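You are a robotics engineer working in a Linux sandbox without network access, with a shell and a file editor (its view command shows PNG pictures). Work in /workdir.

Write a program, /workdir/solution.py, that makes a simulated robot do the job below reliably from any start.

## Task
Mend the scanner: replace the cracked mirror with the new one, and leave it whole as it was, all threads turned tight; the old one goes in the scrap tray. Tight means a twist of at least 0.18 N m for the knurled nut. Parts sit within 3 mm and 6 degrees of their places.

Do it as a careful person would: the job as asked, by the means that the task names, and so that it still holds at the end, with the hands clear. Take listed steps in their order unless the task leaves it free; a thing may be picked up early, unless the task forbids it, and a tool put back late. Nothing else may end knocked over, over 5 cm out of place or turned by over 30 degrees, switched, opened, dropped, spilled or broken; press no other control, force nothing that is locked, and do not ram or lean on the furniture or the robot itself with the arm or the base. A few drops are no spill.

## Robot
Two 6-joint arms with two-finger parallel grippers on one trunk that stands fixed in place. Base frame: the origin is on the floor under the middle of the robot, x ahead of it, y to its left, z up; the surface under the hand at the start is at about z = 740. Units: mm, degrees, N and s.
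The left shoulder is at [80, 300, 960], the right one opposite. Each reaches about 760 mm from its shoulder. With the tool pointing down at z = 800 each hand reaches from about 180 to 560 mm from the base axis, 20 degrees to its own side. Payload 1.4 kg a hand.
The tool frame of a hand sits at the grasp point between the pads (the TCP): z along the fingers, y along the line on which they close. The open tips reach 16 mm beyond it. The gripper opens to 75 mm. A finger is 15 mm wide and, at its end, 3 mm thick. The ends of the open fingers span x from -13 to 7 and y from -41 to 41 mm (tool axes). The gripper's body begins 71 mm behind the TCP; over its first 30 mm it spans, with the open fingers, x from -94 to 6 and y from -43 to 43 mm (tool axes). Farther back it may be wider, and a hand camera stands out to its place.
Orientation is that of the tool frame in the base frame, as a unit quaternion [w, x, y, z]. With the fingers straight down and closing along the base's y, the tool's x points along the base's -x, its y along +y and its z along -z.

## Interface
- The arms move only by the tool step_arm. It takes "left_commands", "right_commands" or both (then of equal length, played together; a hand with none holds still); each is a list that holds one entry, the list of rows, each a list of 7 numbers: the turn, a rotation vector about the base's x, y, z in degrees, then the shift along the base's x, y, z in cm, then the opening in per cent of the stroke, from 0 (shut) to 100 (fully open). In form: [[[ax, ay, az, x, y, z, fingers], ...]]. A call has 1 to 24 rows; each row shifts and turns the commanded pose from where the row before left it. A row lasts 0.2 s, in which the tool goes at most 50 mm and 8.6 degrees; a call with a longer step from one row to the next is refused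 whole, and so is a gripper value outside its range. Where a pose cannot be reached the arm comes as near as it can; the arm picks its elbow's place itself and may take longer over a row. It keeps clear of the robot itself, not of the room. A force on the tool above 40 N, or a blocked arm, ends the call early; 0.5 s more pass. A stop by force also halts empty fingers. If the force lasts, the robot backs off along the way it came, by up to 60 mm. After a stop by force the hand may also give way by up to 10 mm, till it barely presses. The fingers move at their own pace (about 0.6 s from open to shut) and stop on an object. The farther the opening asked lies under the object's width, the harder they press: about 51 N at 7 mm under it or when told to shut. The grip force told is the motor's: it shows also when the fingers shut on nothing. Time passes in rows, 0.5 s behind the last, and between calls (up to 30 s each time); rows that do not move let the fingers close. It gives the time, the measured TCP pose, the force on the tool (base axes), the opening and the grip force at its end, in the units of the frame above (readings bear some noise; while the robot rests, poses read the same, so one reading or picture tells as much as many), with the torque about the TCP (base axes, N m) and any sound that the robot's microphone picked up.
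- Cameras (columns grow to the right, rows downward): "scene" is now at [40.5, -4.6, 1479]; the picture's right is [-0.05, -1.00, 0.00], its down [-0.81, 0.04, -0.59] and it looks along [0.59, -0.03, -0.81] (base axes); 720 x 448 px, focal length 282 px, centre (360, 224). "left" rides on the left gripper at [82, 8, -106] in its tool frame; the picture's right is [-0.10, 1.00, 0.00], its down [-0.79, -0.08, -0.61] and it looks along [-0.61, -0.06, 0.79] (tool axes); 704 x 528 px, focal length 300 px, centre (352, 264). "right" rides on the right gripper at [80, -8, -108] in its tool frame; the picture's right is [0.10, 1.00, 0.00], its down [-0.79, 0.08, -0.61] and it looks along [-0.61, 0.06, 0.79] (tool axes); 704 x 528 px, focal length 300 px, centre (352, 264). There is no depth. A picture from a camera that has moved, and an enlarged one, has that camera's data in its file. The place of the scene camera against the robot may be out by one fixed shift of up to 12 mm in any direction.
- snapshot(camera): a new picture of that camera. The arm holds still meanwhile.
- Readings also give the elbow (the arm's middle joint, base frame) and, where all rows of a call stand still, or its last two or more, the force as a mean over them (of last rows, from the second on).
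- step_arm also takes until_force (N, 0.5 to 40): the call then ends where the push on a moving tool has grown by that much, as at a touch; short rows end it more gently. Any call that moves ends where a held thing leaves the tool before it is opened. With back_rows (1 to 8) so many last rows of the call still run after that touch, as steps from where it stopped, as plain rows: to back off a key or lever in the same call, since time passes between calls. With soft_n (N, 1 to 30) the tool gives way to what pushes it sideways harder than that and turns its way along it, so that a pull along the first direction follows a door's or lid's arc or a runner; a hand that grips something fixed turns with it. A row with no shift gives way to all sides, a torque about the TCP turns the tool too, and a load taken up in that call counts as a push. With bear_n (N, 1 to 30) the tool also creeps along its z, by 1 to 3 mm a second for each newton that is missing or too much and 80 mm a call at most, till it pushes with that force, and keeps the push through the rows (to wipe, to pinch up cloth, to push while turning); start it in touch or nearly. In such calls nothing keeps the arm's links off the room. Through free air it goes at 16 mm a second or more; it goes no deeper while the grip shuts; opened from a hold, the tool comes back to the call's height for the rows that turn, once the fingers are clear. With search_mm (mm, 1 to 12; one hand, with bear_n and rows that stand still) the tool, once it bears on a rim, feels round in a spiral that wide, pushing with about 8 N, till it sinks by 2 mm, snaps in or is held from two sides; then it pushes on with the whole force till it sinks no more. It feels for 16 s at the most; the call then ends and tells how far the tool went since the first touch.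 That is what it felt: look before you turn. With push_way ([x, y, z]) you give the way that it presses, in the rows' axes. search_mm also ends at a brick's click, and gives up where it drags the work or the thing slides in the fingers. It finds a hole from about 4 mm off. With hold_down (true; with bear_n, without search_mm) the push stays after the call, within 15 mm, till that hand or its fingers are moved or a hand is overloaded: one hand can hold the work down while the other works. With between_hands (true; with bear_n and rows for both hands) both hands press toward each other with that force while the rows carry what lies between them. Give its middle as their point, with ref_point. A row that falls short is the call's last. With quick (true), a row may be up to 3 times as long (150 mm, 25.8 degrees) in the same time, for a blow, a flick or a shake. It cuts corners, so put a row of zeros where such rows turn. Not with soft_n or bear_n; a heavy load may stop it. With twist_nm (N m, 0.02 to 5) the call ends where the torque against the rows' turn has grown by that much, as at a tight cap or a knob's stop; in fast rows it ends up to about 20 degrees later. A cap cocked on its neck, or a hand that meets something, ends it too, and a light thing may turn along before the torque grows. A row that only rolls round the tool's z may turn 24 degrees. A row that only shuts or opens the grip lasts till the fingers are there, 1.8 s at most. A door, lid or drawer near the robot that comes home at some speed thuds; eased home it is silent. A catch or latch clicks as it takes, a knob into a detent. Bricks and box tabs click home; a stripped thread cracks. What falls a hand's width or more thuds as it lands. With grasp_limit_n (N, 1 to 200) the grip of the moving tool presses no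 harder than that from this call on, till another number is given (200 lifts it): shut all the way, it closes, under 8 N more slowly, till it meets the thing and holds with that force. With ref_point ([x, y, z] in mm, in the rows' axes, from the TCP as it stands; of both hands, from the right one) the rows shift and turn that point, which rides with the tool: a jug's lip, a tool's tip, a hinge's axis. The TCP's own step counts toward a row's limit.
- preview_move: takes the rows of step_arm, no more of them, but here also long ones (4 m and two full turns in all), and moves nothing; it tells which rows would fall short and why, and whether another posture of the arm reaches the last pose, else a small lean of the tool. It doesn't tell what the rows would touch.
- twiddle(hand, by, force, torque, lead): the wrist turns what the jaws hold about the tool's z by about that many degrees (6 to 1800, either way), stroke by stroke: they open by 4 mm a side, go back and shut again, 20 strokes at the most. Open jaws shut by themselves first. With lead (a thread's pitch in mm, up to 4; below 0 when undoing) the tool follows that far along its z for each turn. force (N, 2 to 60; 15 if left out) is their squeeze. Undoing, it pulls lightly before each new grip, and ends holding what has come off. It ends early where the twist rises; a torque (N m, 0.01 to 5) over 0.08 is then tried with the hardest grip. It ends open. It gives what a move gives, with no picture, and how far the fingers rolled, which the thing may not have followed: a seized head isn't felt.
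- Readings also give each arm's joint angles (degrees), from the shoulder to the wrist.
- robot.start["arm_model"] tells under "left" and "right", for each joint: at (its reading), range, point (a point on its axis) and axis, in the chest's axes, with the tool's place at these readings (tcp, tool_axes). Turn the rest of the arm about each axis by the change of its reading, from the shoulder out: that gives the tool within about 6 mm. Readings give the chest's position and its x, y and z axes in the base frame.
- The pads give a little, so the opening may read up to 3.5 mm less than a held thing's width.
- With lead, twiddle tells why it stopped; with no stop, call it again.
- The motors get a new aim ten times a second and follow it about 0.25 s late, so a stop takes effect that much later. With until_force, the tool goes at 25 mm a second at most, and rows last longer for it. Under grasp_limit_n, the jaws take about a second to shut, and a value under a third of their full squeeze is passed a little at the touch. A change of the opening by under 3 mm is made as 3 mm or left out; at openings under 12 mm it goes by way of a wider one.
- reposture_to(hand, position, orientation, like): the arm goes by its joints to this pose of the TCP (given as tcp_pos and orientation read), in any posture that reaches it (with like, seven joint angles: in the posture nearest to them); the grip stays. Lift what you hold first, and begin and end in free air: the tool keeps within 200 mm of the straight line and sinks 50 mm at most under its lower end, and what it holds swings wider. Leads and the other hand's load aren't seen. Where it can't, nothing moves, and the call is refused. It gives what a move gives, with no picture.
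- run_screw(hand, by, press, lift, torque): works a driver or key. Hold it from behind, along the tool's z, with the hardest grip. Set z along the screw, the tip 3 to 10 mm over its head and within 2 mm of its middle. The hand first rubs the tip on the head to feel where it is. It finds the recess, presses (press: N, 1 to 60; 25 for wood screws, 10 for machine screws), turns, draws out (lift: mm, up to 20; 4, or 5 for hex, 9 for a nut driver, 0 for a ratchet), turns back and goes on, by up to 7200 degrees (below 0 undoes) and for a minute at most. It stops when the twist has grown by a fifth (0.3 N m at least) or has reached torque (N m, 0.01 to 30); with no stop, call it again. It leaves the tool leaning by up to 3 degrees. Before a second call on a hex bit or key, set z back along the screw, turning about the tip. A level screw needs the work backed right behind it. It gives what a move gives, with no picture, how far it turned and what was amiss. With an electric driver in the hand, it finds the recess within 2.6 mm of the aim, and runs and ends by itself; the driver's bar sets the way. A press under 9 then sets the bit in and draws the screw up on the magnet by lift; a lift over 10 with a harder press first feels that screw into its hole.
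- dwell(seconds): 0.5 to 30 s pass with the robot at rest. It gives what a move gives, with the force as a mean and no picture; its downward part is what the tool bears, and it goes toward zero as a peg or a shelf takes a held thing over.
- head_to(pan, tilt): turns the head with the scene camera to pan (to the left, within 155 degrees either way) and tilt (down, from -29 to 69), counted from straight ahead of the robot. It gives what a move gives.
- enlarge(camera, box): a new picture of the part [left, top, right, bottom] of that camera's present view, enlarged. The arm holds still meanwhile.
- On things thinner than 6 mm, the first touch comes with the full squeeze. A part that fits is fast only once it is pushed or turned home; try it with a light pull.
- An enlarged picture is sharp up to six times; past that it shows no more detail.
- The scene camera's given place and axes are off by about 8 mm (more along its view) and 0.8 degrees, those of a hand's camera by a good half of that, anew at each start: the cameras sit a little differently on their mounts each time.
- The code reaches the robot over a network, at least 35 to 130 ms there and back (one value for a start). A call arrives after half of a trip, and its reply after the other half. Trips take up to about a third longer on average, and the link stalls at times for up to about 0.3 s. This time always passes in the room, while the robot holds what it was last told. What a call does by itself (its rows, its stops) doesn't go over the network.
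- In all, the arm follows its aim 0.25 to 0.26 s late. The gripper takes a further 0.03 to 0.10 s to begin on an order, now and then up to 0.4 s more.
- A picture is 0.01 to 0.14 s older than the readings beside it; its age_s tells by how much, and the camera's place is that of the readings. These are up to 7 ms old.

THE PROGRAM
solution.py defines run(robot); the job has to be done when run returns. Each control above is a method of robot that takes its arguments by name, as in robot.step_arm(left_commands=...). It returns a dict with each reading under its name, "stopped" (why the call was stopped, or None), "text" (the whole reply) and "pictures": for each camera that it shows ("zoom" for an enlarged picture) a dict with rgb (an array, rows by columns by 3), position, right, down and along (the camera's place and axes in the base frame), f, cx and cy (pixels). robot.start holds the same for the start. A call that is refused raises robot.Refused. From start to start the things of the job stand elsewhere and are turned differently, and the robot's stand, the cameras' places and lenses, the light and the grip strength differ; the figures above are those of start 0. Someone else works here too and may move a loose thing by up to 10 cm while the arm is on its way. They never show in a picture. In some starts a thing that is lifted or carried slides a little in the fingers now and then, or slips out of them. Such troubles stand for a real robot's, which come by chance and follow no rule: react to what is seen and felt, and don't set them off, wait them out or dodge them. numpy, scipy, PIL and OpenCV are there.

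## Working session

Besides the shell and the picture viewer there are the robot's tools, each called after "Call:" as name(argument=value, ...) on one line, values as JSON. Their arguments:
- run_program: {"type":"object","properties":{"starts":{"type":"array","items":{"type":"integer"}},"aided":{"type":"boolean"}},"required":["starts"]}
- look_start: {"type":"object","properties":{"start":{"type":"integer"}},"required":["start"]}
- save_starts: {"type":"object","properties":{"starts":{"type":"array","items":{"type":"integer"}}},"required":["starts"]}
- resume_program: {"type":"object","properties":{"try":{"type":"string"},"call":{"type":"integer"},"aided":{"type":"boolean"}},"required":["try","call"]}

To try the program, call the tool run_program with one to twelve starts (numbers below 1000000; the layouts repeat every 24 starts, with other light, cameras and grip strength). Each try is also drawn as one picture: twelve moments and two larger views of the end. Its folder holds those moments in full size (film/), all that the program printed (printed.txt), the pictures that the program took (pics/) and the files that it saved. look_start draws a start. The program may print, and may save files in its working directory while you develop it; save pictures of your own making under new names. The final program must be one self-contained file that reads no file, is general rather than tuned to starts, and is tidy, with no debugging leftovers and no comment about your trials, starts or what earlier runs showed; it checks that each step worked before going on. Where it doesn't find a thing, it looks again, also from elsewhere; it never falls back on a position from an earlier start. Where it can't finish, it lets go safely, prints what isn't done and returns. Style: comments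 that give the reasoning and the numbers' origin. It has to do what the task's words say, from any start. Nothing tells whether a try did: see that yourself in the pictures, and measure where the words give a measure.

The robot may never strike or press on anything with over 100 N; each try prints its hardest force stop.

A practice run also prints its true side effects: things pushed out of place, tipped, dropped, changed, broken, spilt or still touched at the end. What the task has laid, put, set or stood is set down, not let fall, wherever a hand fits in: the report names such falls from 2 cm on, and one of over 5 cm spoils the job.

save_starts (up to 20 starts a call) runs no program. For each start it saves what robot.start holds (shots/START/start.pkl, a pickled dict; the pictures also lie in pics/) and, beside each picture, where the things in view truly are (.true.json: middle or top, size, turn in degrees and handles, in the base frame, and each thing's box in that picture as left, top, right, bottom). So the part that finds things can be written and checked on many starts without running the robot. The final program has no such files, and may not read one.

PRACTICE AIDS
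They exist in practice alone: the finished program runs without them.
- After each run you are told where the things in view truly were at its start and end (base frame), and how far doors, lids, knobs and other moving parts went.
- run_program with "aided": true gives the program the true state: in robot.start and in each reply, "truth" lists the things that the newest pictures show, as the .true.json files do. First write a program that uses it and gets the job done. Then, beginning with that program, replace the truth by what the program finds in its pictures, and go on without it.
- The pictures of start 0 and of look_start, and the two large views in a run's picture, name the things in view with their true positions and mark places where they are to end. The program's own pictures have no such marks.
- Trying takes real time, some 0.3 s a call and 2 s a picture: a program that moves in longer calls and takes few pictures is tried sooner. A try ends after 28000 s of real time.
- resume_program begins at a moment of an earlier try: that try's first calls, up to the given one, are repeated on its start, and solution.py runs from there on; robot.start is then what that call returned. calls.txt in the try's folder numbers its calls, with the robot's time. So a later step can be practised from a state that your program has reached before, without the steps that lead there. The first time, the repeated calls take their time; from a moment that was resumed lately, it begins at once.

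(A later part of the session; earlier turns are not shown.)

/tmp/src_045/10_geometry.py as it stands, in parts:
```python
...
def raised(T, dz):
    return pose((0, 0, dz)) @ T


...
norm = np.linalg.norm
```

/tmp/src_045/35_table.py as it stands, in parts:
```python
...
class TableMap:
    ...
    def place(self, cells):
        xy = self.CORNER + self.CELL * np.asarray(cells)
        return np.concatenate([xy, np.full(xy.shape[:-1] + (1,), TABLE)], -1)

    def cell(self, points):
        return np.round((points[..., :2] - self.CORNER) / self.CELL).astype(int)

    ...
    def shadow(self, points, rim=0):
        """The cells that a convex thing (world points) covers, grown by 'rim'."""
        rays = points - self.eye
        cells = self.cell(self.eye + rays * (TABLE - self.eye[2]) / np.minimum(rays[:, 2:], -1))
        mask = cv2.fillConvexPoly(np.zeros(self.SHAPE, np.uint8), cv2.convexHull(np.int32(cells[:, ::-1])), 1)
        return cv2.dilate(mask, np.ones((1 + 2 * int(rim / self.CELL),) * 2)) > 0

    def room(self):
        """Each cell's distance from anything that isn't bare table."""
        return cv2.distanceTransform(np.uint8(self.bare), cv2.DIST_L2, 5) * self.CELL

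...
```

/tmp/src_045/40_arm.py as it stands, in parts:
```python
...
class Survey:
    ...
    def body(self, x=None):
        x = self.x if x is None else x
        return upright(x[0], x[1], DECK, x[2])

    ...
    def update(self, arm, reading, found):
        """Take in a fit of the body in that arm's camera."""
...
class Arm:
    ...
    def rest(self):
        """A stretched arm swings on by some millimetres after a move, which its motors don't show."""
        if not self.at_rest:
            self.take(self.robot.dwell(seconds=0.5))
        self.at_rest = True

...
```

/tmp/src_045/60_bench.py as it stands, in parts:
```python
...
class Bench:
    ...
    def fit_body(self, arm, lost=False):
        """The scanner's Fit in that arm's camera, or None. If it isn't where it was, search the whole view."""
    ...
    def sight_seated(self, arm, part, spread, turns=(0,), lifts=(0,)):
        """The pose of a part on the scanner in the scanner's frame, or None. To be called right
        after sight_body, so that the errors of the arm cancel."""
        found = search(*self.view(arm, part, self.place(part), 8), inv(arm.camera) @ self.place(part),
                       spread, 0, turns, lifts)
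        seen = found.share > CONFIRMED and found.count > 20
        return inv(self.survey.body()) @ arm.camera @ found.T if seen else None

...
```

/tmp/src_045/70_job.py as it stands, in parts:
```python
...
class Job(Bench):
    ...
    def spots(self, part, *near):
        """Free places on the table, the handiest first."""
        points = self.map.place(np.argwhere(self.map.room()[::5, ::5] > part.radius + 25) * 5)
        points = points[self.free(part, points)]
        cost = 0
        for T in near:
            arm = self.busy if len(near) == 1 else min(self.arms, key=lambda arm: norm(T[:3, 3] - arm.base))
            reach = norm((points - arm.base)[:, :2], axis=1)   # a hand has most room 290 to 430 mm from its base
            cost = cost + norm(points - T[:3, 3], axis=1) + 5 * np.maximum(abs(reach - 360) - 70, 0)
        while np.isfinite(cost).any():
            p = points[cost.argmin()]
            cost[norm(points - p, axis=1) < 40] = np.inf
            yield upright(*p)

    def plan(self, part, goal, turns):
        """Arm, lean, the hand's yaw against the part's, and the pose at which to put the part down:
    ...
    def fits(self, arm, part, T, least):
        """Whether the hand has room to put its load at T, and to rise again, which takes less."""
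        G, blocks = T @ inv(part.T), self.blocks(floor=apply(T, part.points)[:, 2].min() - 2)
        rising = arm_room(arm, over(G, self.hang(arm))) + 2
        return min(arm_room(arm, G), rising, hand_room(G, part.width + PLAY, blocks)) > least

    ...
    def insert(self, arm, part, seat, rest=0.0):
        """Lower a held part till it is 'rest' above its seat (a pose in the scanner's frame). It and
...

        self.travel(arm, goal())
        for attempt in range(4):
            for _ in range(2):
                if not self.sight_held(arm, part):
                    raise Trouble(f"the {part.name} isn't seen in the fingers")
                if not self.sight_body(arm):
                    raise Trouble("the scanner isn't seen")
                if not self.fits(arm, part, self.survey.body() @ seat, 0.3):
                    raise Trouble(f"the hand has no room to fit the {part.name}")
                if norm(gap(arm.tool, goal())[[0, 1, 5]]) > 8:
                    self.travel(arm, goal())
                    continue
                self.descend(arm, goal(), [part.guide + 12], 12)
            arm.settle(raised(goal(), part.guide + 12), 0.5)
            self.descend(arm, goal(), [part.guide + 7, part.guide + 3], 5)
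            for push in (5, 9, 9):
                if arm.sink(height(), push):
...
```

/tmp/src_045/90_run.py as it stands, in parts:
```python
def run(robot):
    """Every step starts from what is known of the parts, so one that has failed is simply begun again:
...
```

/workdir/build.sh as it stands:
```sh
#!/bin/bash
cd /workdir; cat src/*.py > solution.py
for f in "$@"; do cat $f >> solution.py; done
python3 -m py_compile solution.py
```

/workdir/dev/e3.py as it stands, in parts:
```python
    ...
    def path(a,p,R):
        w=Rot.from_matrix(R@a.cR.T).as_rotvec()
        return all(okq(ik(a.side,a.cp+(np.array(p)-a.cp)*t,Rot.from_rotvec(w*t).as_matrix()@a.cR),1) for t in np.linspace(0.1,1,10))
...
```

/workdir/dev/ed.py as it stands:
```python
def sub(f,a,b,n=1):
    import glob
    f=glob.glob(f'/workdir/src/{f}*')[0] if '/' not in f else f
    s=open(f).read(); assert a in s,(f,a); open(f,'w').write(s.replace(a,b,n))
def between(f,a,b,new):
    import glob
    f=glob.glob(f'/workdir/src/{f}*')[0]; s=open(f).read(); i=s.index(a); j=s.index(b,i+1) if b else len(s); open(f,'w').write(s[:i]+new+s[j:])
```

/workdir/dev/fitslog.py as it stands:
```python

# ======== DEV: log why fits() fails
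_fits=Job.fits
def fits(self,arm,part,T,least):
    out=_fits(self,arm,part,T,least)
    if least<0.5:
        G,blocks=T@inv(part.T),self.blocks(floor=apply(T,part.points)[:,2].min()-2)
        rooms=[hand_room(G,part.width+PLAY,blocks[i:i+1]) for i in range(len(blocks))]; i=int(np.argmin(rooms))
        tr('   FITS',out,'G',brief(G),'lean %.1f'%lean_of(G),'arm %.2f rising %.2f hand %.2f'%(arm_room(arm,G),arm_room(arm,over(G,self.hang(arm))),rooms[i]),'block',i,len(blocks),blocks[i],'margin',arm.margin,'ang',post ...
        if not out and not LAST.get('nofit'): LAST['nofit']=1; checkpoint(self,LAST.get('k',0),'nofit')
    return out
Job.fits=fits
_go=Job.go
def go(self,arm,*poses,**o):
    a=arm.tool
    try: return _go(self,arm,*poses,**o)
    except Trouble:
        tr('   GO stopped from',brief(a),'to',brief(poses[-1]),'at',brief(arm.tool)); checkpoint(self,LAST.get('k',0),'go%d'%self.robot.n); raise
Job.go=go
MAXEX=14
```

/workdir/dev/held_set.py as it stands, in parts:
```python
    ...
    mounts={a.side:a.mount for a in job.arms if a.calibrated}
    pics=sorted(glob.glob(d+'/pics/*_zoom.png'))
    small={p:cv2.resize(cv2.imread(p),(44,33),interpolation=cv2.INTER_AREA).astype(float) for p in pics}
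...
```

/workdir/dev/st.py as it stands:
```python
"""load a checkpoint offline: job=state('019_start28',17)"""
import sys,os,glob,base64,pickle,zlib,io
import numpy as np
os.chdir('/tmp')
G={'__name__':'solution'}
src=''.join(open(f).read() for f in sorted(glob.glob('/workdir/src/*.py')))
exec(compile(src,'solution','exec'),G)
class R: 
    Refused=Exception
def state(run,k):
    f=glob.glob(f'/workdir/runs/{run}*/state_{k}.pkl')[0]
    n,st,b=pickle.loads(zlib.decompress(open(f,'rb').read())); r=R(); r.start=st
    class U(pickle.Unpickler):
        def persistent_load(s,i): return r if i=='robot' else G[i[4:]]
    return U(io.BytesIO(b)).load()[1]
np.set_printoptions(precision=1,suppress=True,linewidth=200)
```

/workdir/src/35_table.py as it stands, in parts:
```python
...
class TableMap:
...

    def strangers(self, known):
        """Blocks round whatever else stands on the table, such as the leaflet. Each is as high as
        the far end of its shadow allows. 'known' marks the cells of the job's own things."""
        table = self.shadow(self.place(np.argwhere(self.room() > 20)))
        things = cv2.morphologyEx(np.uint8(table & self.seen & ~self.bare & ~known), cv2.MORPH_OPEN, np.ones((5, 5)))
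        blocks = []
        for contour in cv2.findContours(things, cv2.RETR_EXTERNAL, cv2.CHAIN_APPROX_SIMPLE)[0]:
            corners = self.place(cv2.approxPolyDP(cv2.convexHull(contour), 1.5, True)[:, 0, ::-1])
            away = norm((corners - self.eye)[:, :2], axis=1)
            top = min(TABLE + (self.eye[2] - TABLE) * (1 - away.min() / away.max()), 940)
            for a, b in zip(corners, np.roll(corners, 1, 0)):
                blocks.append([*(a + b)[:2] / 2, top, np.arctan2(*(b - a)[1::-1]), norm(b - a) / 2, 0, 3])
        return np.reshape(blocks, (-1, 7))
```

View /tmp/a.png

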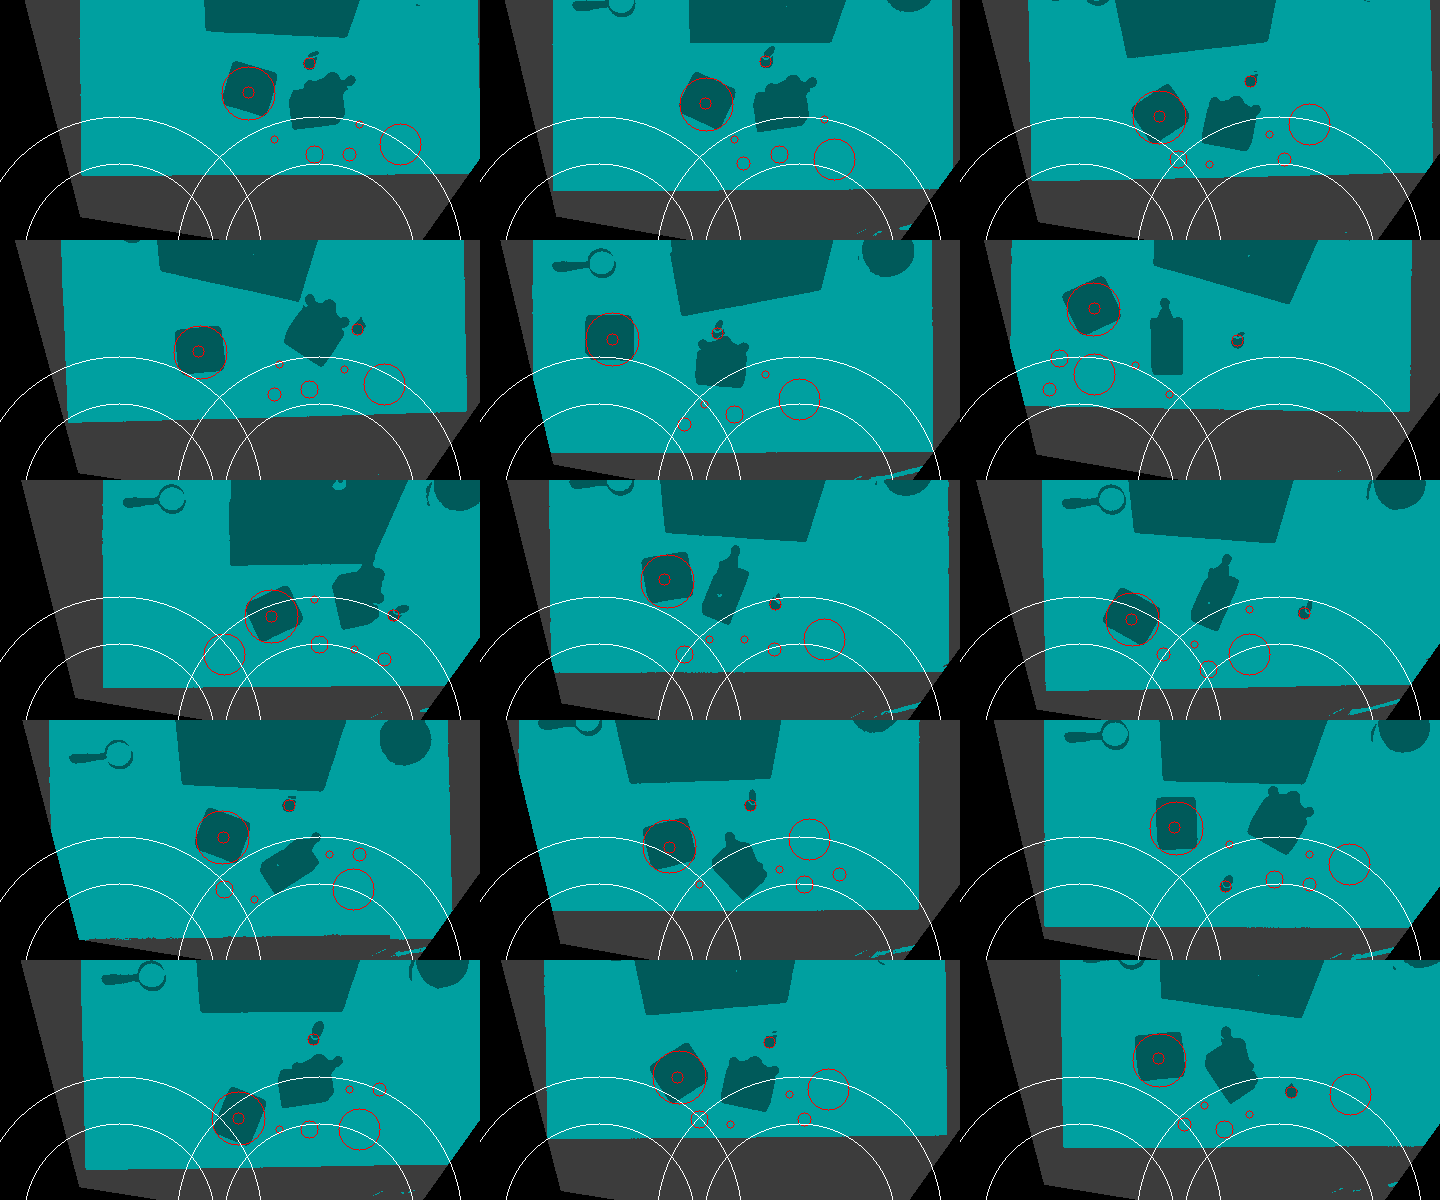

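```bash
cd /workdir && grep -h "FITS" runs/046_start134/trace.txt runs/046_start135/trace.txt | awk '{for(i=1;i<=NF;i++) if($i=="hand") printf "%s ", $(i+1)} END{print ""}'; sed -n 34,50p src/70_job.py
cat > /tmp/e.py <<'EOF'
import sys; sys.path.insert(0,'dev')
from ed import sub
sub('35','''    def strangers(self, known):
        """Blocks round whatever else stands on the table, such as the leaflet. Each is as high as
        the far end of its shadow allows. 'known' marks the cells of the job's own things."""
        table = self.shadow(self.place(np.argwhere(self.room() > 20)))
        things = cv2.morphologyEx(np.uint8(table & self.seen & ~self.bare & ~known), cv2.MORPH_OPEN, np.ones((5, 5)))
''','''    def inland(self):
        """Each cell's distance from the table's edge, beyond the first 20 mm."""
        table = self.shadow(self.place(np.argwhere(self.room() > 20)))
        return cv2.distanceTransform(np.uint8(table), cv2.DIST_L2, 5) * self.CELL

    def strangers(self, known):
        """Blocks round whatever else stands on the table, such as the leaflet. Each is as high as
        the far end of its shadow allows. 'known' marks the cells of the job's own things."""
        things = np.uint8((self.inland() > 0) & self.seen & ~self.bare & ~known)
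        things = cv2.morphologyEx(things, cv2.MORPH_OPEN, np.ones((5, 5)))
''')
sub('70','''        cost = 0
        for T in near:
''','''        # What slips from the fingers may roll on, so it had better not be carried toward the table's edge.
        cost = 3 * np.maximum(140 - self.map.inland()[tuple(self.map.cell(points).T)], 0)
        for T in near:
''')
sub('70','''                if not self.fits(arm, part, self.survey.body() @ seat, 0.3):
''','''                # Fingers that hold it too low do no harm, if the part is then within 2 mm of its rest.
                if not self.fits(arm, part, raised(self.survey.body() @ seat, rest + 2), 0.3):
''')
EOF
python3 /tmp/e.py
cat > /tmp/plans.py <<'EOF'
import sys,glob; sys.path.insert(0,'/workdir/dev')
from st import *
import numpy as np, cv2
from multiprocessing import Pool
def one(run):
    job=state(run,1); m=job.map; inl=m.inland()+20; out=[]
    parts=job.nuts+[job.head,job.window,job.shield]
    for p in parts:
        s=job.place(p)
        arm,lean,yaw,T,last=job.plan(p,None,G['YAWS'])
        if T is None: out.append(p.name+' RESCUE'); continue
        job.busy=arm; p.on,p.T='table',T
        out.append('%s %s e%d d%d r%d l%d'%(p.name[:3],arm.side[0],inl[tuple(m.cell(T[:3,3]))],np.linalg.norm((T-s)[:2,3]),np.linalg.norm((T[:3,3]-arm.base)[:2]),lean))
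    im=np.zeros(m.SHAPE+(3,),np.uint8); im[m.seen]=60; im[m.bare]=(160,160,0)
    for p in job.parts:
        c=m.cell(job.place(p)[:3,3]); cv2.circle(im,(int(c[1]),int(c[0])),int(p.radius/3),(0,0,255),1)
    T=G['raised'](job.tray.T,4)
    arm,lean,yaw,T,last=job.plan(job.old,T,G['YAWS']); out.append('| old %s%s'%(arm.side[0],'' if last else '*')); job.old.on,job.old.T='table',G['raised'](job.tray.T,4); job.busy=arm
    for p in [job.new]+parts[::-1]:
        arm,lean,yaw,T,last=job.plan(p,job.survey.body()@p.seat,p.turns)
        out.append('%s%s'%(arm.side[0],'' if last else '*' if T is not None else 'R')); p.on,p.T='scanner',p.seat; job.busy=arm
    return run[-3:]+' '+' '.join(out), im[::-1,::-1][40:,80:560]
runs=sorted(r[14:] for r in glob.glob('/workdir/runs/040_start*')+glob.glob('/workdir/runs/044_start*'))+['046_start134']
with Pool(6) as P: res=P.map(one,runs)
for t,_ in res: print(t)
tiles=[im for _,im in res]+[res[0][1]*0]
cv2.imwrite('/tmp/a.png',np.vstack([np.hstack(tiles[i:i+3]) for i in range(0,18,3)]))
EOF
time python3 /tmp/plans.py
```

```text
2.21 1.98 7.32 4.43 5.30 5.67 4.18 1.91 1.94 1.39 1.36 2.98 2.97 6.81 6.81 6.21 6.16 1.75 1.37 1.30 0.83 1.64 2.15 7.47 3.73 5.88 6.42 3.84 2.42 2.42 1.18 1.15 4.12 4.11 6.41 6.42 3.12 2.70 1.29 1.12 
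        return keep

    def spots(self, part, *near):
        """Free places on the table, the handiest first."""
        points = self.map.place(np.argwhere(self.map.room()[::5, ::5] > part.radius + 25) * 5)
        points = points[self.free(part, points)]
        cost = 0
        for T in near:
            arm = self.busy if len(near) == 1 else min(self.arms, key=lambda arm: norm(T[:3, 3] - arm.base))
            reach = norm((points - arm.base)[:, :2], axis=1)   # a hand has most room 290 to 430 mm from its base
            cost = cost + norm(points - T[:3, 3], axis=1) + 5 * np.maximum(abs(reach - 360) - 70, 0)
        while np.isfinite(cost).any():
            p = points[cost.argmin()]
            cost[norm(points - p, axis=1) < 40] = np.inf
            yield upright(*p)

    def plan(self, part, goal, turns):
120 nut r e155 d192 r422 l15 nut r e140 d171 r436 l15 las r e98 d282 r447 l15 win r e98 d162 r376 l15 lig r e80 d111 r330 l10 | old r* rR r r r r r
121 nut r e158 d102 r409 l15 nut r e215 d92 r426 l15 las r e170 d267 r422 l15 win r e125 d141 r331 l15 lig r e113 d119 r323 l10 | old r* rR r r r r r
122 nut r e161 d194 r405 l15 nut r e173 d174 r424 l15 las r e140 d338 r429 l15 win r e71 d156 r315 l15 lig r e77 d155 r434 l10 | old r* r* r r r r r
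123 nut r e164 d104 r422 l15 nut r e143 d77 r397 l15 las r e122 d268 r437 l15 win r e135 d205 r429 l15 lig r e101 d124 r347 l10 | old r* r r r r r r
124 nut r e149 d101 r403 l15 nut r e239 d81 r389 l15 las r e164 d251 r300 l15 win r e149 d152 r309 l15 lig r e284 d211 r421 l10 | old l l* r r r r r
125 nut l e149 d189 r429 l40 nut l e147 d252 r420 l15 las l e101 d369 r461 l20 win l e74 d150 r376 l20 lig l e59 d246 r332 l20 | old l* r* l l l l l
126 nut r e266 d103 r420 l15 nut r e191 d104 r345 l15 las r e149 d421 r434 l15 win r e101 d154 r288 l15 lig r e113 d258 r415 l10 | old r r r r r r r
127 nut r e119 d80 r434 l15 nut r e221 d270 r424 l20 las r e191 d406 r429 l15 win r e89 d148 r329 l15 lig r e131 d285 r333 l10 | old r* r r r r r r
128 nut r e179 d102 r351 l15 nut r e269 d106 r426 l15 las r e92 d176 r361 l15 win r e134 d192 r288 l15 lig r e104 d150 r303 l10 | old r* r r r r r r
129 nut r e170 d83 r363 l15 nut r e257 d87 r376 l15 las r e167 d223 r309 l15 win r e170 d219 r424 l15 lig r e272 d228 r408 l10 | old r r* r r r r r
130 nut r e203 d127 r418 l15 nut r e158 d133 r362 l15 las r e188 d271 r397 l15 win r e248 d217 r450 l15 lig r e83 d132 r424 l10 | old l r* r r r r r
131 nut r e254 d108 r431 l15 nut r e224 d74 r385 l10 las r e194 d247 r403 l15 win r e149 d143 r300 l15 lig r e134 d190 r298 l10 | old r* r r r r r r
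t12 nut l e161 d80 r368 l10 nut l e164 d330 r330 l15 las l e113 d182 r545 l25 win l e71 d135 r318 l15 lig l e101 d203 r289 l10 | old l r l l l l l
t13 nut r e170 d93 r378 l15 nut r e182 d101 r330 l15 las r e95 d267 r396 l15 win r e137 d122 r303 l15 lig r e299 d142 r450 l15 | old r r r r r r r
t15 nut r e152 d120 r432 l20 nut r e107 d78 r323 l20 las r e164 d363 r429 l15 win r e77 d143 r345 l15 lig r e92 d192 r424 l10 | old r* r r r r r r
t23 nut r e212 d169 r420 l15 nut r e211 d177 r422 l15 las r e179 d330 r423 l15 win r e128 d185 r436 l15 lig r e122 d207 r329 l15 | old r* r r r r r r
134 nut r e176 d184 r338 l15 nut r e248 d91 r414 l15 las r e218 d262 r429 l15 win r e128 d225 r322 l15 lig r e116 d115 r276 l10 | old r r* r r r r r
real	3m42.001s
user	7m15.438s
sys	0m0.332s
```

```bash
cd /workdir && sed -i 's/cost = 3 \* np.maximum(140 - self.map.inland/cost = 2 * np.maximum(110 - self.map.inland/' src/70_job.py && python3 /tmp/plans.py > /tmp/p2.txt; cat /tmp/p2.txt; cp /tmp/a.png /tmp/a2.png; sed -i 's/cost = 2 \* np.maximum(110 - self.map.inland/cost = 0 * np.maximum(110 - self.map.inland/' src/70_job.py && python3 /tmp/plans.py | sed 's/ .*|/ |/' | tr '\n' ';'; sed -i 's/cost = 0 \* np.maximum(110 - self.map.inland/cost = 2 * np.maximum(110 - self.map.inland/' src/70_job.py; grep -n "inland" src/70_job.py
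```

```text
120 nut r e128 d137 r422 l15 nut r e155 d96 r422 l15 las r e110 d270 r432 l15 win r e80 d126 r333 l15 lig r e80 d149 r351 l10 | old r* rR r r r r r
121 nut r e158 d102 r409 l15 nut r e215 d92 r426 l15 las r e140 d261 r388 l15 win r e125 d141 r331 l15 lig r e113 d119 r323 l10 | old r* rR r r r r r
122 nut r e131 d179 r376 l15 nut r e173 d146 r421 l15 las r e140 d308 r417 l15 win r e62 d162 r424 l15 lig r e83 d208 r333 l10 | old r* r* r r r r r
123 nut r e164 d104 r422 l15 nut r e143 d77 r397 l15 las r e107 d260 r416 l15 win r e135 d205 r429 l15 lig r e101 d124 r347 l10 | old r* r r r r r r
124 nut r e149 d101 r403 l15 nut r e239 d81 r389 l15 las r e164 d251 r300 l15 win r e134 d152 r302 l15 lig r e284 d211 r421 l10 | old l l* r r r r r
125 nut l e134 d144 r431 l40 nut l e134 d190 r411 l15 las l e116 d328 r394 l20 win l e65 d157 r499 l20 lig l e122 d361 r517 l20 | old l* r* l l l l l
126 nut r e266 d103 r420 l15 nut r e146 d104 r300 l15 las r e134 d411 r413 l15 win r e101 d154 r288 l15 lig r e113 d258 r415 l10 | old r r r r r r r
127 nut r e119 d80 r434 l15 nut r e104 d174 r342 l20 las r e146 d324 r356 l15 win r e251 d286 r453 l15 lig r e59 d166 r350 l10 | old r* r r r r r r
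128 nut r e137 d77 r382 l10 nut r e239 d105 r400 l15 las r e104 d182 r270 l15 win r e92 d208 r408 l15 lig r e77 d176 r297 l10 | old r* r r r r r r
129 nut r e140 d80 r330 l10 nut r e257 d87 r376 l15 las r e152 d212 r289 l15 win r e170 d205 r413 l15 lig r e257 d224 r393 l10 | old r r* r r r r r
130 nut r e203 d127 r418 l15 nut r e128 d104 r335 l15 las r e218 d239 r421 l15 win r e68 d137 r414 l15 lig r e143 d307 r365 l10 | old l r* r r r r r
131 nut r e254 d108 r431 l15 nut r e224 d74 r385 l10 las r e194 d247 r403 l15 win r e149 d143 r300 l15 lig r e134 d190 r298 l10 | old r* r r r r r r
t12 nut l e161 d80 r368 l10 nut l e71 d102 r408 l15 las l e128 d326 r301 l15 win l e71 d135 r318 l15 lig l e101 d203 r289 l10 | old l r l l l l l
t13 nut r e170 d93 r378 l15 nut r e182 d101 r330 l15 las r e95 d267 r396 l15 win r e137 d122 r303 l15 lig r e299 d142 r450 l15 | old r r r r r r r
t15 nut r e137 d127 r411 l20 nut r e107 d78 r323 l20 las r e164 d363 r429 l15 win r e92 d192 r424 l15 lig r e62 d150 r308 l10 | old r* r r r r r r
t23 nut r e128 d125 r426 l15 nut r e212 d114 r420 l15 las r e179 d258 r400 l15 win r e92 d227 r299 l15 lig r e131 d386 r403 l15 | old r* r r r r r r
134 nut r e119 d108 r295 l15 nut r e233 d90 r400 l15 las r e128 d238 r329 l15 win r e233 d231 r429 l15 lig r e131 d129 r286 l10 | old r r* r r r r r
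120 | old r* rR r r r r r;121 | old r* rR r r r r r;122 | old r* r* r r r r r;123 | old r* r r r r r r;124 | old l l* l l r r r;125 | old l* r* l l l l l;126 | old r r r r r r r;127 | old r* r r r r r r;128 | old r* r r r r r r;129 | old r r* r r r r r;130 | old l r* r r r r r;131 | old r* r r r r r r;t12 | old l r l l l l l;t13 | old r r r r r r r;t15 | old r* r r r r r r;t23 | old r* r r r r r r;134 | old r r* r r r r r;41:        cost = 2 * np.maximum(110 - self.map.inland()[tuple(self.map.cell(points).T)], 0)
```

```bash
cd /workdir && cat runs/045_start135/pics/113_zoom.json 2>/dev/null | head -c 600 || true; ls runs/045_start135/pics | grep png | wc -l; ls runs/045_start135/pics | grep png | tail -90 | sed 's/_zoom.png//' | tr '\n' ' '; cat dev/mont.py; grep -n "=== step 1[123]" runs/046_start135/trace.txt; grep -h "sight_seated right laser\|sight_seated left laser" runs/04[046]*/trace.txt | cut -c1-120 | sed 's/.*= //' | tr '\n' ' '
```

```text
211
574 575 579 583 594 598 599 602 603 613 614 618 623 630 634 635 638 639 652 653 657 658 664 668 671 679 683 687 688 691 692 704 705 709 710 716 720 723 733 737 741 742 745 746 756 757 761 765 774 778 779 782 783 795 796 800 803 818 819 831 832 845 846 856 857 874 875 881 885 892 897 898 901 902 911 912 916 919 933 934 948 949 963 964 977 978 991 992 997 998 import sys, numpy as np
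from PIL import Image, ImageDraw
def mont(files,cols,scale=1.0,gain=1.5,out='/tmp/a.png'):
    ims=[Image.open(f).convert('RGB') if isinstance(f,str) else Image.fromarray(f) for f in files]
    W=int(max(i.size[0] for i in ims)*scale); H=int(max(i.size[1] for i in ims)*scale)
    rows=(len(ims)+cols-1)//cols
    o=Image.new('RGB',(cols*W,rows*H))
    for k,i in enumerate(ims):
        i=i.resize((int(i.size[0]*scale),int(i.size[1]*scale)),Image.LANCZOS)
        i=Image.fromarray((255*np.clip(np.array(i)/255.,0,1)**(1/gain)).astype('uint8'))
        if isinstance(files[k],str): ImageDraw.Draw(i).text((3,3),files[k].split('/')[-1],fill=(255,255,0))
        o.paste(i,((k%cols)*W,(k//cols)*H))
    o.save(out)
if __name__=='__main__':
    mont(sys.argv[3:],int(sys.argv[1]),float(sys.argv[2]))
452:=== step 11 fit the laser head call 543 t 987.7
491:=== step 12 put a nut on and turn it tight call 586 t 1061.9
590:=== step 13 put a nut on and turn it tight call 718 t 1301.0
[-0.2 -0.3 52.3 y-0.1 t0.4]  [-0.3 0.0 52.0 y-0.1 t0.5]  [-0.4 -0.0 52.5 y0.7 t0.4]  [0.6 0.0 52.1 y-0.2 t0.3]  [-0.2 0.2 52.2 y-0.0 t0.3]  [-0.3 0.1 52.2 y-0.2 t0.4]  [-0.8 -0.1 52.2 y0.5 t0.4]  [0.1 -0.5 52.3 y-0.3 t0.7]  [0.6 -0.0 52.1 y0.2 t0.3]  [-0.4 -0.3 52.3 y-0.0 t0.5]  [-0.9 0.2 52.5 y-0.2 t0.6]  [-0.0 -0.1 52.4 y0.7 t0.3]  [-0.2 -0.2 52.3 y0.4 t0.6]  [-0.8 -0.1 52.0 y0.0 t0.2]  [-0.1 -0.3 52.7 y-0.0 t0.7]  [-0.2 -0.5 52.5 y0.1 t0.6]  [-0.6 0.0 52.0 y-0.0 t0.3]  [-0.5 -0.1 52.5 y0.5 t0.5]  [-0.1 0.2 52.5 y0.2 t0.5]  
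```

```bash
cd /workdir/runs/045_start135/pics && python3 /workdir/dev/mont.py 4 0.5 $(for n in 602 613 614 618 623 630 634 635 638 639 652 653 657 658 664 671 704 705 709 710; do echo ${n}_zoom.png; done)
```

```text
(no output)
```

View /tmp/a.png

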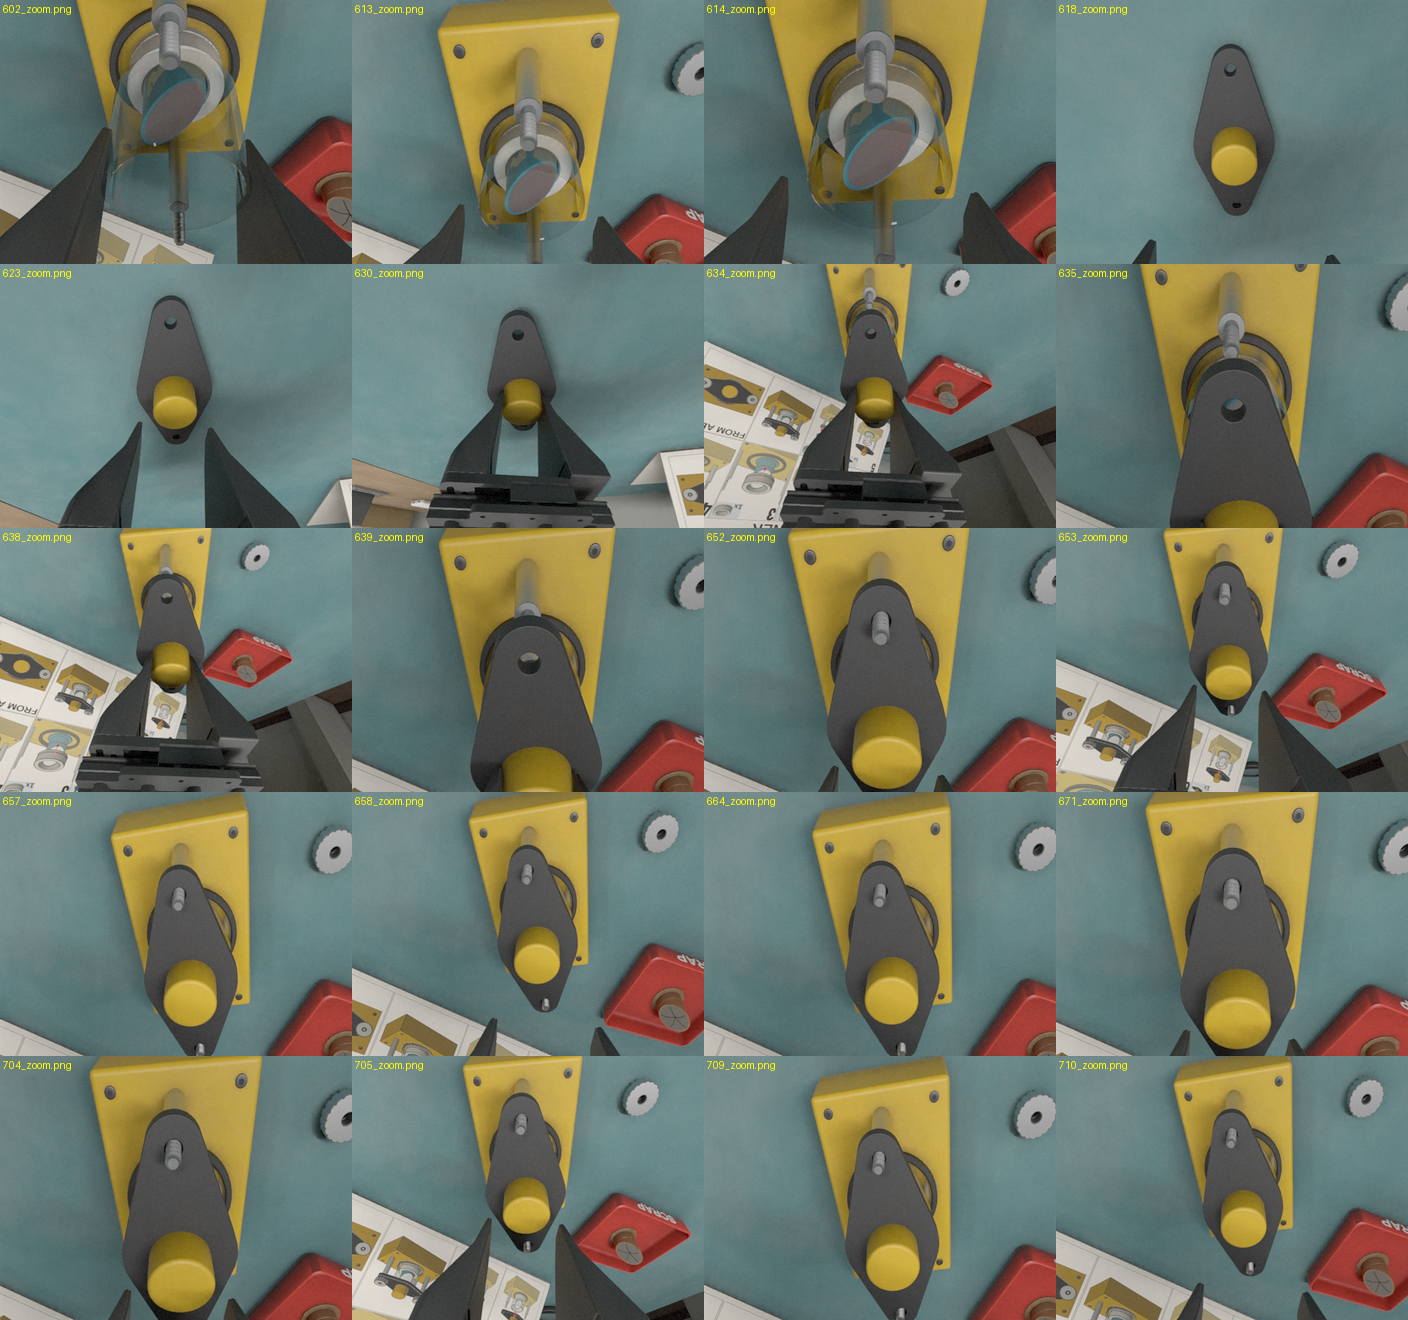

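```bash
cd /workdir && cat runs/045_start135/pics/652_zoom.json | head -c 700; echo; grep -n "class Picture" -A22 src/30_vision.py | head -40; grep -n "^def search" -A48 src/30_vision.py; grep -n "^def body_edges" -A25 src/30_vision.py
```

```text
{"position": [387.9, -211.3, 979.0], "right": [-0.5252, 0.851, -0.0021], "down": [0.5219, 0.324, 0.7891], "along": [0.6722, 0.4133, -0.6143], "f": 651.9, "cx": 334.6, "cy": 573.6, "age_s": 0.043}
5:class Picture:
6-    def __init__(self, data):
7-        self.rgb = cv2.GaussianBlur(np.asarray(data["rgb"], np.float32), (0, 0), 0.9)
8-        self.f, self.centre = data["f"], np.array([data["cx"], data["cy"]]) - 0.5
9-        u, _, vt = np.linalg.svd(np.c_[data["right"], data["down"], data["along"]])
10-        self.told = pose(data["position"], u @ vt)   # the camera's pose as the robot tells it
11-        self.size = np.array(self.rgb.shape[1::-1])
12-        # The direction of the local edges, scaled against the picture's own grain and not by their
13-        # contrast: the faint window then counts as much as the black head, and clutter cancels out.
14-        dx, dy = (cv2.Sobel(self.rgb, cv2.CV_32F, *order) for order in ((1, 0), (0, 1)))
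15-        tensor = np.dstack([(dx * dx - dy * dy).sum(2), (2 * dx * dy).sum(2), (dx * dx + dy * dy).sum(2)])
16-        tensor = cv2.GaussianBlur(tensor, (0, 0), 1.0)
17-        self.directions = tensor[..., :2] / (tensor[..., 2:] + np.percentile(tensor[..., 2], 30) * 1.5 + 1e-3)
18-        self.directions = self.directions.astype(np.float32)
19-
20-    def project(self, points):
21-        return self.f * points[..., :2] / np.maximum(points[..., 2:], 1) + self.centre
22-
23-    def rays(self, pixels):
24-        return np.c_[(pixels - self.centre) / self.f, np.ones(len(pixels))]
25-
26-    def inside(self, pixels, rim=4):
27-        return ((pixels > rim) & (pixels < self.size - 1 - rim)).all(-1)
141:def search(picture, edges_at, expected, spread, reach, turns=(0,), lifts=(0,), axis=2, allowed=None):
142-    """Find a thing that may have slid by 'reach' across one axis of its frame, and turned about or
143-    moved along that axis by any of 'turns' and 'lifts'. The likeliest allowed places are fitted."""
144-    along, plane = np.eye(3)[axis], np.delete(np.eye(3), axis, 0)
145-    step, half = 3 * expected[2, 3] / picture.f, min(reach, 25)   # three pixels; one outline serves 50 mm
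146-    shifts = grid((half, step), (half, step)) @ plane @ expected[:3, :3].T
147-    candidates = []
148-    for tile, turn, lift in product(grid((reach + 24, 50), (reach + 24, 50)) @ plane, turns, lifts):
149-        T = expected @ pose(tile + lift * along, rot(turn * along))
150-        points, normals, _ = edges_at(T)
151-        if len(points) >= 16:
152-            some = slice(None, None, 1 + len(points) // 100)
153-            scores = picture.alignment(picture.project(points[some] + shifts[:, None]), normals[some]).mean(1)
154-            for _ in range(2):
155-                best = shifts[scores.argmax()]
156-                candidates.append((scores.max() * len(points) / (len(points) + 15), pose(best) @ T))
157-                scores[norm(shifts - best, axis=1) < 2.5 * step] = -1
158-    candidates.sort(key=lambda candidate: -candidate[0])
159-    likeliest = [T for _, T in candidates if allowed is None or allowed(T)][:6 + reach // 5]
160-    fits = [fit(picture, edges_at, T, spread) for T in likeliest]
161-    return max(fits, key=lambda found: found.merit, default=Fit(expected))
162-
163-
164-def grid(*axes):
165-    """All combinations of values from -half to half in steps, for (half, step) pairs."""
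166-    values = [np.arange(-(half // step), half // step + 1) * step for half, step in axes]
167-    return np.stack(np.meshgrid(*values, indexing="ij"), -1).reshape(-1, len(axes))
168-
169-
170-def finger_edges(picture, T, width):
171-    """The outline of both fingers, dark against anything, for a tool pose T in the camera's frame."""
172-    points, tangents = [], []
173-    for side in (1, -1):
174-        corners = (FINGER + [0, width / 2, 0]) * [1, side, 1]
175-        for a, b, n in zip(corners, corners[1:], (24, 6, 3, 10, 14)):
176-            points.append(a + (b - a) * np.linspace(0.2, 0.8, n)[:, None])
177-            tangents.append(np.tile((b - a) * side / 100, (n, 1)))
178-    points, tangents = np.vstack(points), np.vstack(tangents)
179-    pixels = picture.project(apply(T, points))
180-    along = picture.project(apply(T, points + tangents)) - pixels
181-    normals = along[:, ::-1] * [1, -1] / norm(along, axis=1, keepdims=True)
182-    keep = picture.inside(pixels)
183-    return apply(T, points)[keep], normals[keep], np.full((keep.sum(), 3), -3 ** -0.5)
184-
185-
186-def body_edges(picture, model, T, others):
187-    """As visible_edges, without the foot of a side that is seen at under 22 degrees: such a side
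188-    mirrors the table, and its outline vanishes."""
189-    points, normals, contrast = visible_edges(picture, model, T, others)
186:def body_edges(picture, model, T, others):
187-    """As visible_edges, without the foot of a side that is seen at under 22 degrees: such a side
188-    mirrors the table, and its outline vanishes."""
189-    points, normals, contrast = visible_edges(picture, model, T, others)
190-    local = apply(inv(T), points)
191-    to_camera = inv(T)[:3, 3] - local
192-    facing = to_camera[:, :2] * np.sign(local[:, :2]) * (abs(local[:, :2]) > (63.5, 38.5))
193-    keep = (local[:, 2] > -5) | (facing.max(1) > np.sin(np.radians(22)) * norm(to_camera, axis=1))
194-    return points[keep], normals[keep], contrast[keep]
```

```bash
cd /workdir && cat > /tmp/h.py <<'EOF'
import sys,glob,json; sys.path.insert(0,'/workdir/dev')
from st import *
from PIL import Image
inv,gap,Picture=G['inv'],G['gap'],G['Picture']
job=state('046_start135',12); arm=job.busy
D='/workdir/runs/045_start135/pics/'
def load(n):
    d=json.load(open(D+'%d_zoom.json'%n)); d['rgb']=np.array(Image.open(D+'%d_zoom.png'%n).convert('RGB')); return Picture(d)
Q=[]
def picture(points=None,span=0):
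    p=load(Q.pop(0)); arm.reading=p.told@inv(arm.nominal); return p
arm.picture=picture; arm.rest=lambda:None; arm.width=44
np.set_printoptions(precision=2)
for a,b in [(652,653),(657,658),(704,705),(709,710),(756,757)]:
    job.head.T=job.head.seat
    Q[:]=[a,a,a]; arm.reading=load(a).told@inv(arm.nominal)
    f=job.fit_body(arm); job.survey.update(arm,arm.reading,f)
    cov=np.sqrt(np.diag(np.linalg.inv(f.information)))
    Q[:]=[b]; T=job.sight_seated(arm,job.head,[0.8,0.8,2,1.5,1.5,8],lifts=(0,4))
    print(a,'body n',f.count,'share %.2f'%f.share,'sd',cov,'res',gap(np.eye(4),inv(f.T)@inv(arm.camera)@job.survey.body()),'head',gap(job.head.seat,T))
EOF
python3 /tmp/h.py
```

```text
652 body n 187 share 0.95 sd [0.1  0.06 0.2  0.3  0.3  0.06] res [ 0.04  0.2  -0.   -0.15  0.05  0.12] head [ 0.19 -0.61  3.37  0.74 -2.01 -0.67]
657 body n 206 share 0.98 sd [0.14 0.06 0.27 0.35 0.22 0.06] res [-0.12  0.04  0.07  0.15  0.19  0.  ] head [ 0.15 -0.23  3.9   0.68 -2.13 -0.58]
704 body n 189 share 0.94 sd [0.1  0.06 0.2  0.34 0.27 0.06] res [-0.03 -0.03 -0.06  0.02  0.16 -0.01] head [ 0.33  0.14  3.4  -1.75 -1.95  0.45]
709 body n 205 share 0.97 sd [0.15 0.06 0.27 0.35 0.22 0.06] res [ 0.02  0.04  0.01 -0.06  0.16  0.05] head [ 0.09  0.05  3.94 -1.63 -2.07  0.41]
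756 body n 185 share 0.94 sd [0.1  0.06 0.18 0.31 0.23 0.06] res [-0.02 -0.05 -0.07  0.01  0.19 -0.04] head [ 0.41 -0.34  0.6   0.01  0.73  0.11]
```

```bash
cd /workdir && cat >> /tmp/h.py <<'EOF'
job.head.on='table'; job.head.T=G['upright'](300,300,740); arm.width=68
Q[:]=[613]*3; arm.reading=load(613).told@inv(arm.nominal); f=job.fit_body(arm); job.survey.update(arm,arm.reading,f)
job.window.T=job.window.seat
for spread,lifts in (([0.8,0.8,2,1.5,1.5,8],(0,4)),([2,2,3,4,4,8],(0,2,4))):
    Q[:]=[614]; T=job.sight_seated(arm,job.window,spread,lifts=lifts); print('window',gap(job.window.seat,T))
EOF
python3 /tmp/h.py | tail -2; grep -n "^WINDOW\|^HEAD\|^BODY\|^SHIELD" -A3 src/20_shapes.py; grep -h "sight_seated right window\|sight_seated left window" runs/04[046]*/trace.txt | cut -c1-120 | sed 's/.*= //' | tr '\n' ' '; cd runs/045_start135/pics; python3 /workdir/dev/mont.py 2 1 614_zoom.png 603_zoom.png 688_zoom.png 742_zoom.png
```

```text
window [ 1.57 -0.38 -2.03  0.29  0.01 -1.28]
window [ 1.89 -0.37 -2.18  0.31 -0.17 -2.75]
57:BODY = ([Solid(rounded_box(67.5, 42.5, -44.4, 0, 3.6), YELLOW),
58-         Solid(cylinder(32.6, -0.2, 4.7), BLACK)]
59-        + [Solid(cylinder(2.77, -0.2, 0.4, x, y, 20), BLACK) for x in (-58, 58) for y in (-33, 33)]
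60-        + [Solid(cylinder(5, -0.1, 52, x, n=16), traced=False) for x in (-POST, POST)]
--
62:HEAD = [Solid(np.vstack([cylinder(r, 0, 7.9, x) for x, r in ((0, 29.7), (-POST, 11.7), (POST, 11.7))]), BLACK),
63-        Solid(turned([(16, 7.7), (16, 29.7), (15.35, 31.3), (13.8, 31.95)]), YELLOW),
64-        *(Solid(disc(3.9, z, x)) for z in (-0.07, 7.95) for x in (-POST, POST))]
65-NUT = [Solid(cylinder(13.1, 4.8, 14.8)), Solid(disc(13.0, 14.83)), Solid(disc(3.95, 14.88)),
--
67:WINDOW = [Solid(cylinder(28, 0, 52)), Solid(disc(25.4, 52.05)), Solid(disc(25.4, -0.07))]
68:SHIELD = [Solid(turned([(23.5, 0.2), (23.5, 17.2), (22.9, 17.8)])), Solid(disc(16.7, 17.85)), Solid(disc(16.7, 0.13))]
69-MIRROR = [Solid(turned([(19.45, 0), (19.45, 2.6), (18.95, 3.1)])),
70-          Solid(np.vstack([disc(15, 3), disc(15, 34.3, slope=0.9)])),
71-          Solid(disc(14.95, 34.4, slope=0.9)), Solid(disc(13.85, 34.55, slope=0.9))]
[-0.8 -0.8 -1.8 y22.2 t0.5]  [0.2 0.2 -1.4 y-2.4 t0.4]  [1.0 -0.0 -1.6 y0.4 t0.3]  [0.4 -0.0 -1.2 y-0.5 t0.3]  [0.4 -0.1 -1.5 y7.3 t0.0]  [0.9 0.2 -1.4 y-3.1 t0.3]  [0.5 0.2 -1.3 y1.5 t0.3]  [-0.8 -0.5 -1.1 y-1.1 t0.2]  [-1.2 -0.6 -1.6 y2.3 t0.5]  [0.0 -1.0 -1.1 y9.4 t0.5]  [0.8 0.5 -0.9 y-0.7 t0.6]  [-0.0 -0.3 -1.4 y-2.2 t0.3]  [0.5 -0.5 -0.7 y50.6 t0.1]  [-0.5 -0.9 0.9 y-1.2 t1.8]  [0.9 -0.4 -1.7 y1.0 t0.2]  [-1.0 -0.7 -1.1 y-0.9 t0.3]  [-0.3 -0.2 -1.7 y-2.6 t0.3]  [0.8 -0.2 -1.8 y-1.7 t0.2]  [0.7 -0.2 -1.5 y-1.1 t0.4]  
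```

View /tmp/a.png

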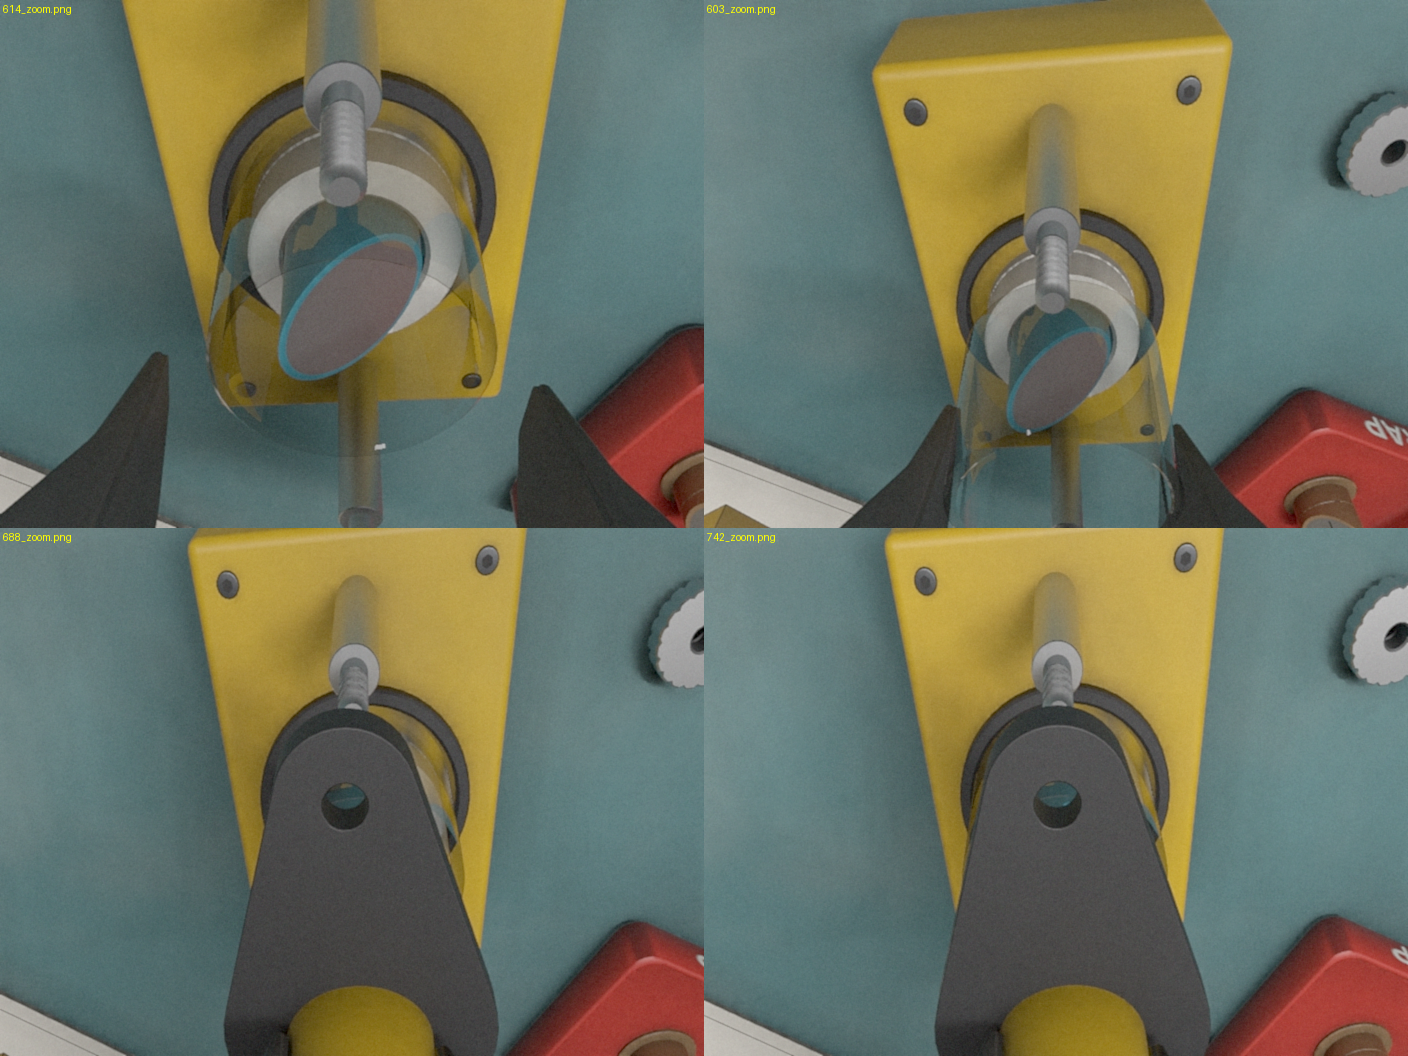

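```bash
cd /workdir && sed -i 's/^MAXEX=14/MAXEX=30/' dev/fitslog.py && ./build.sh dev/trace.py dev/fitslog.py
```

```text
(no output)
```

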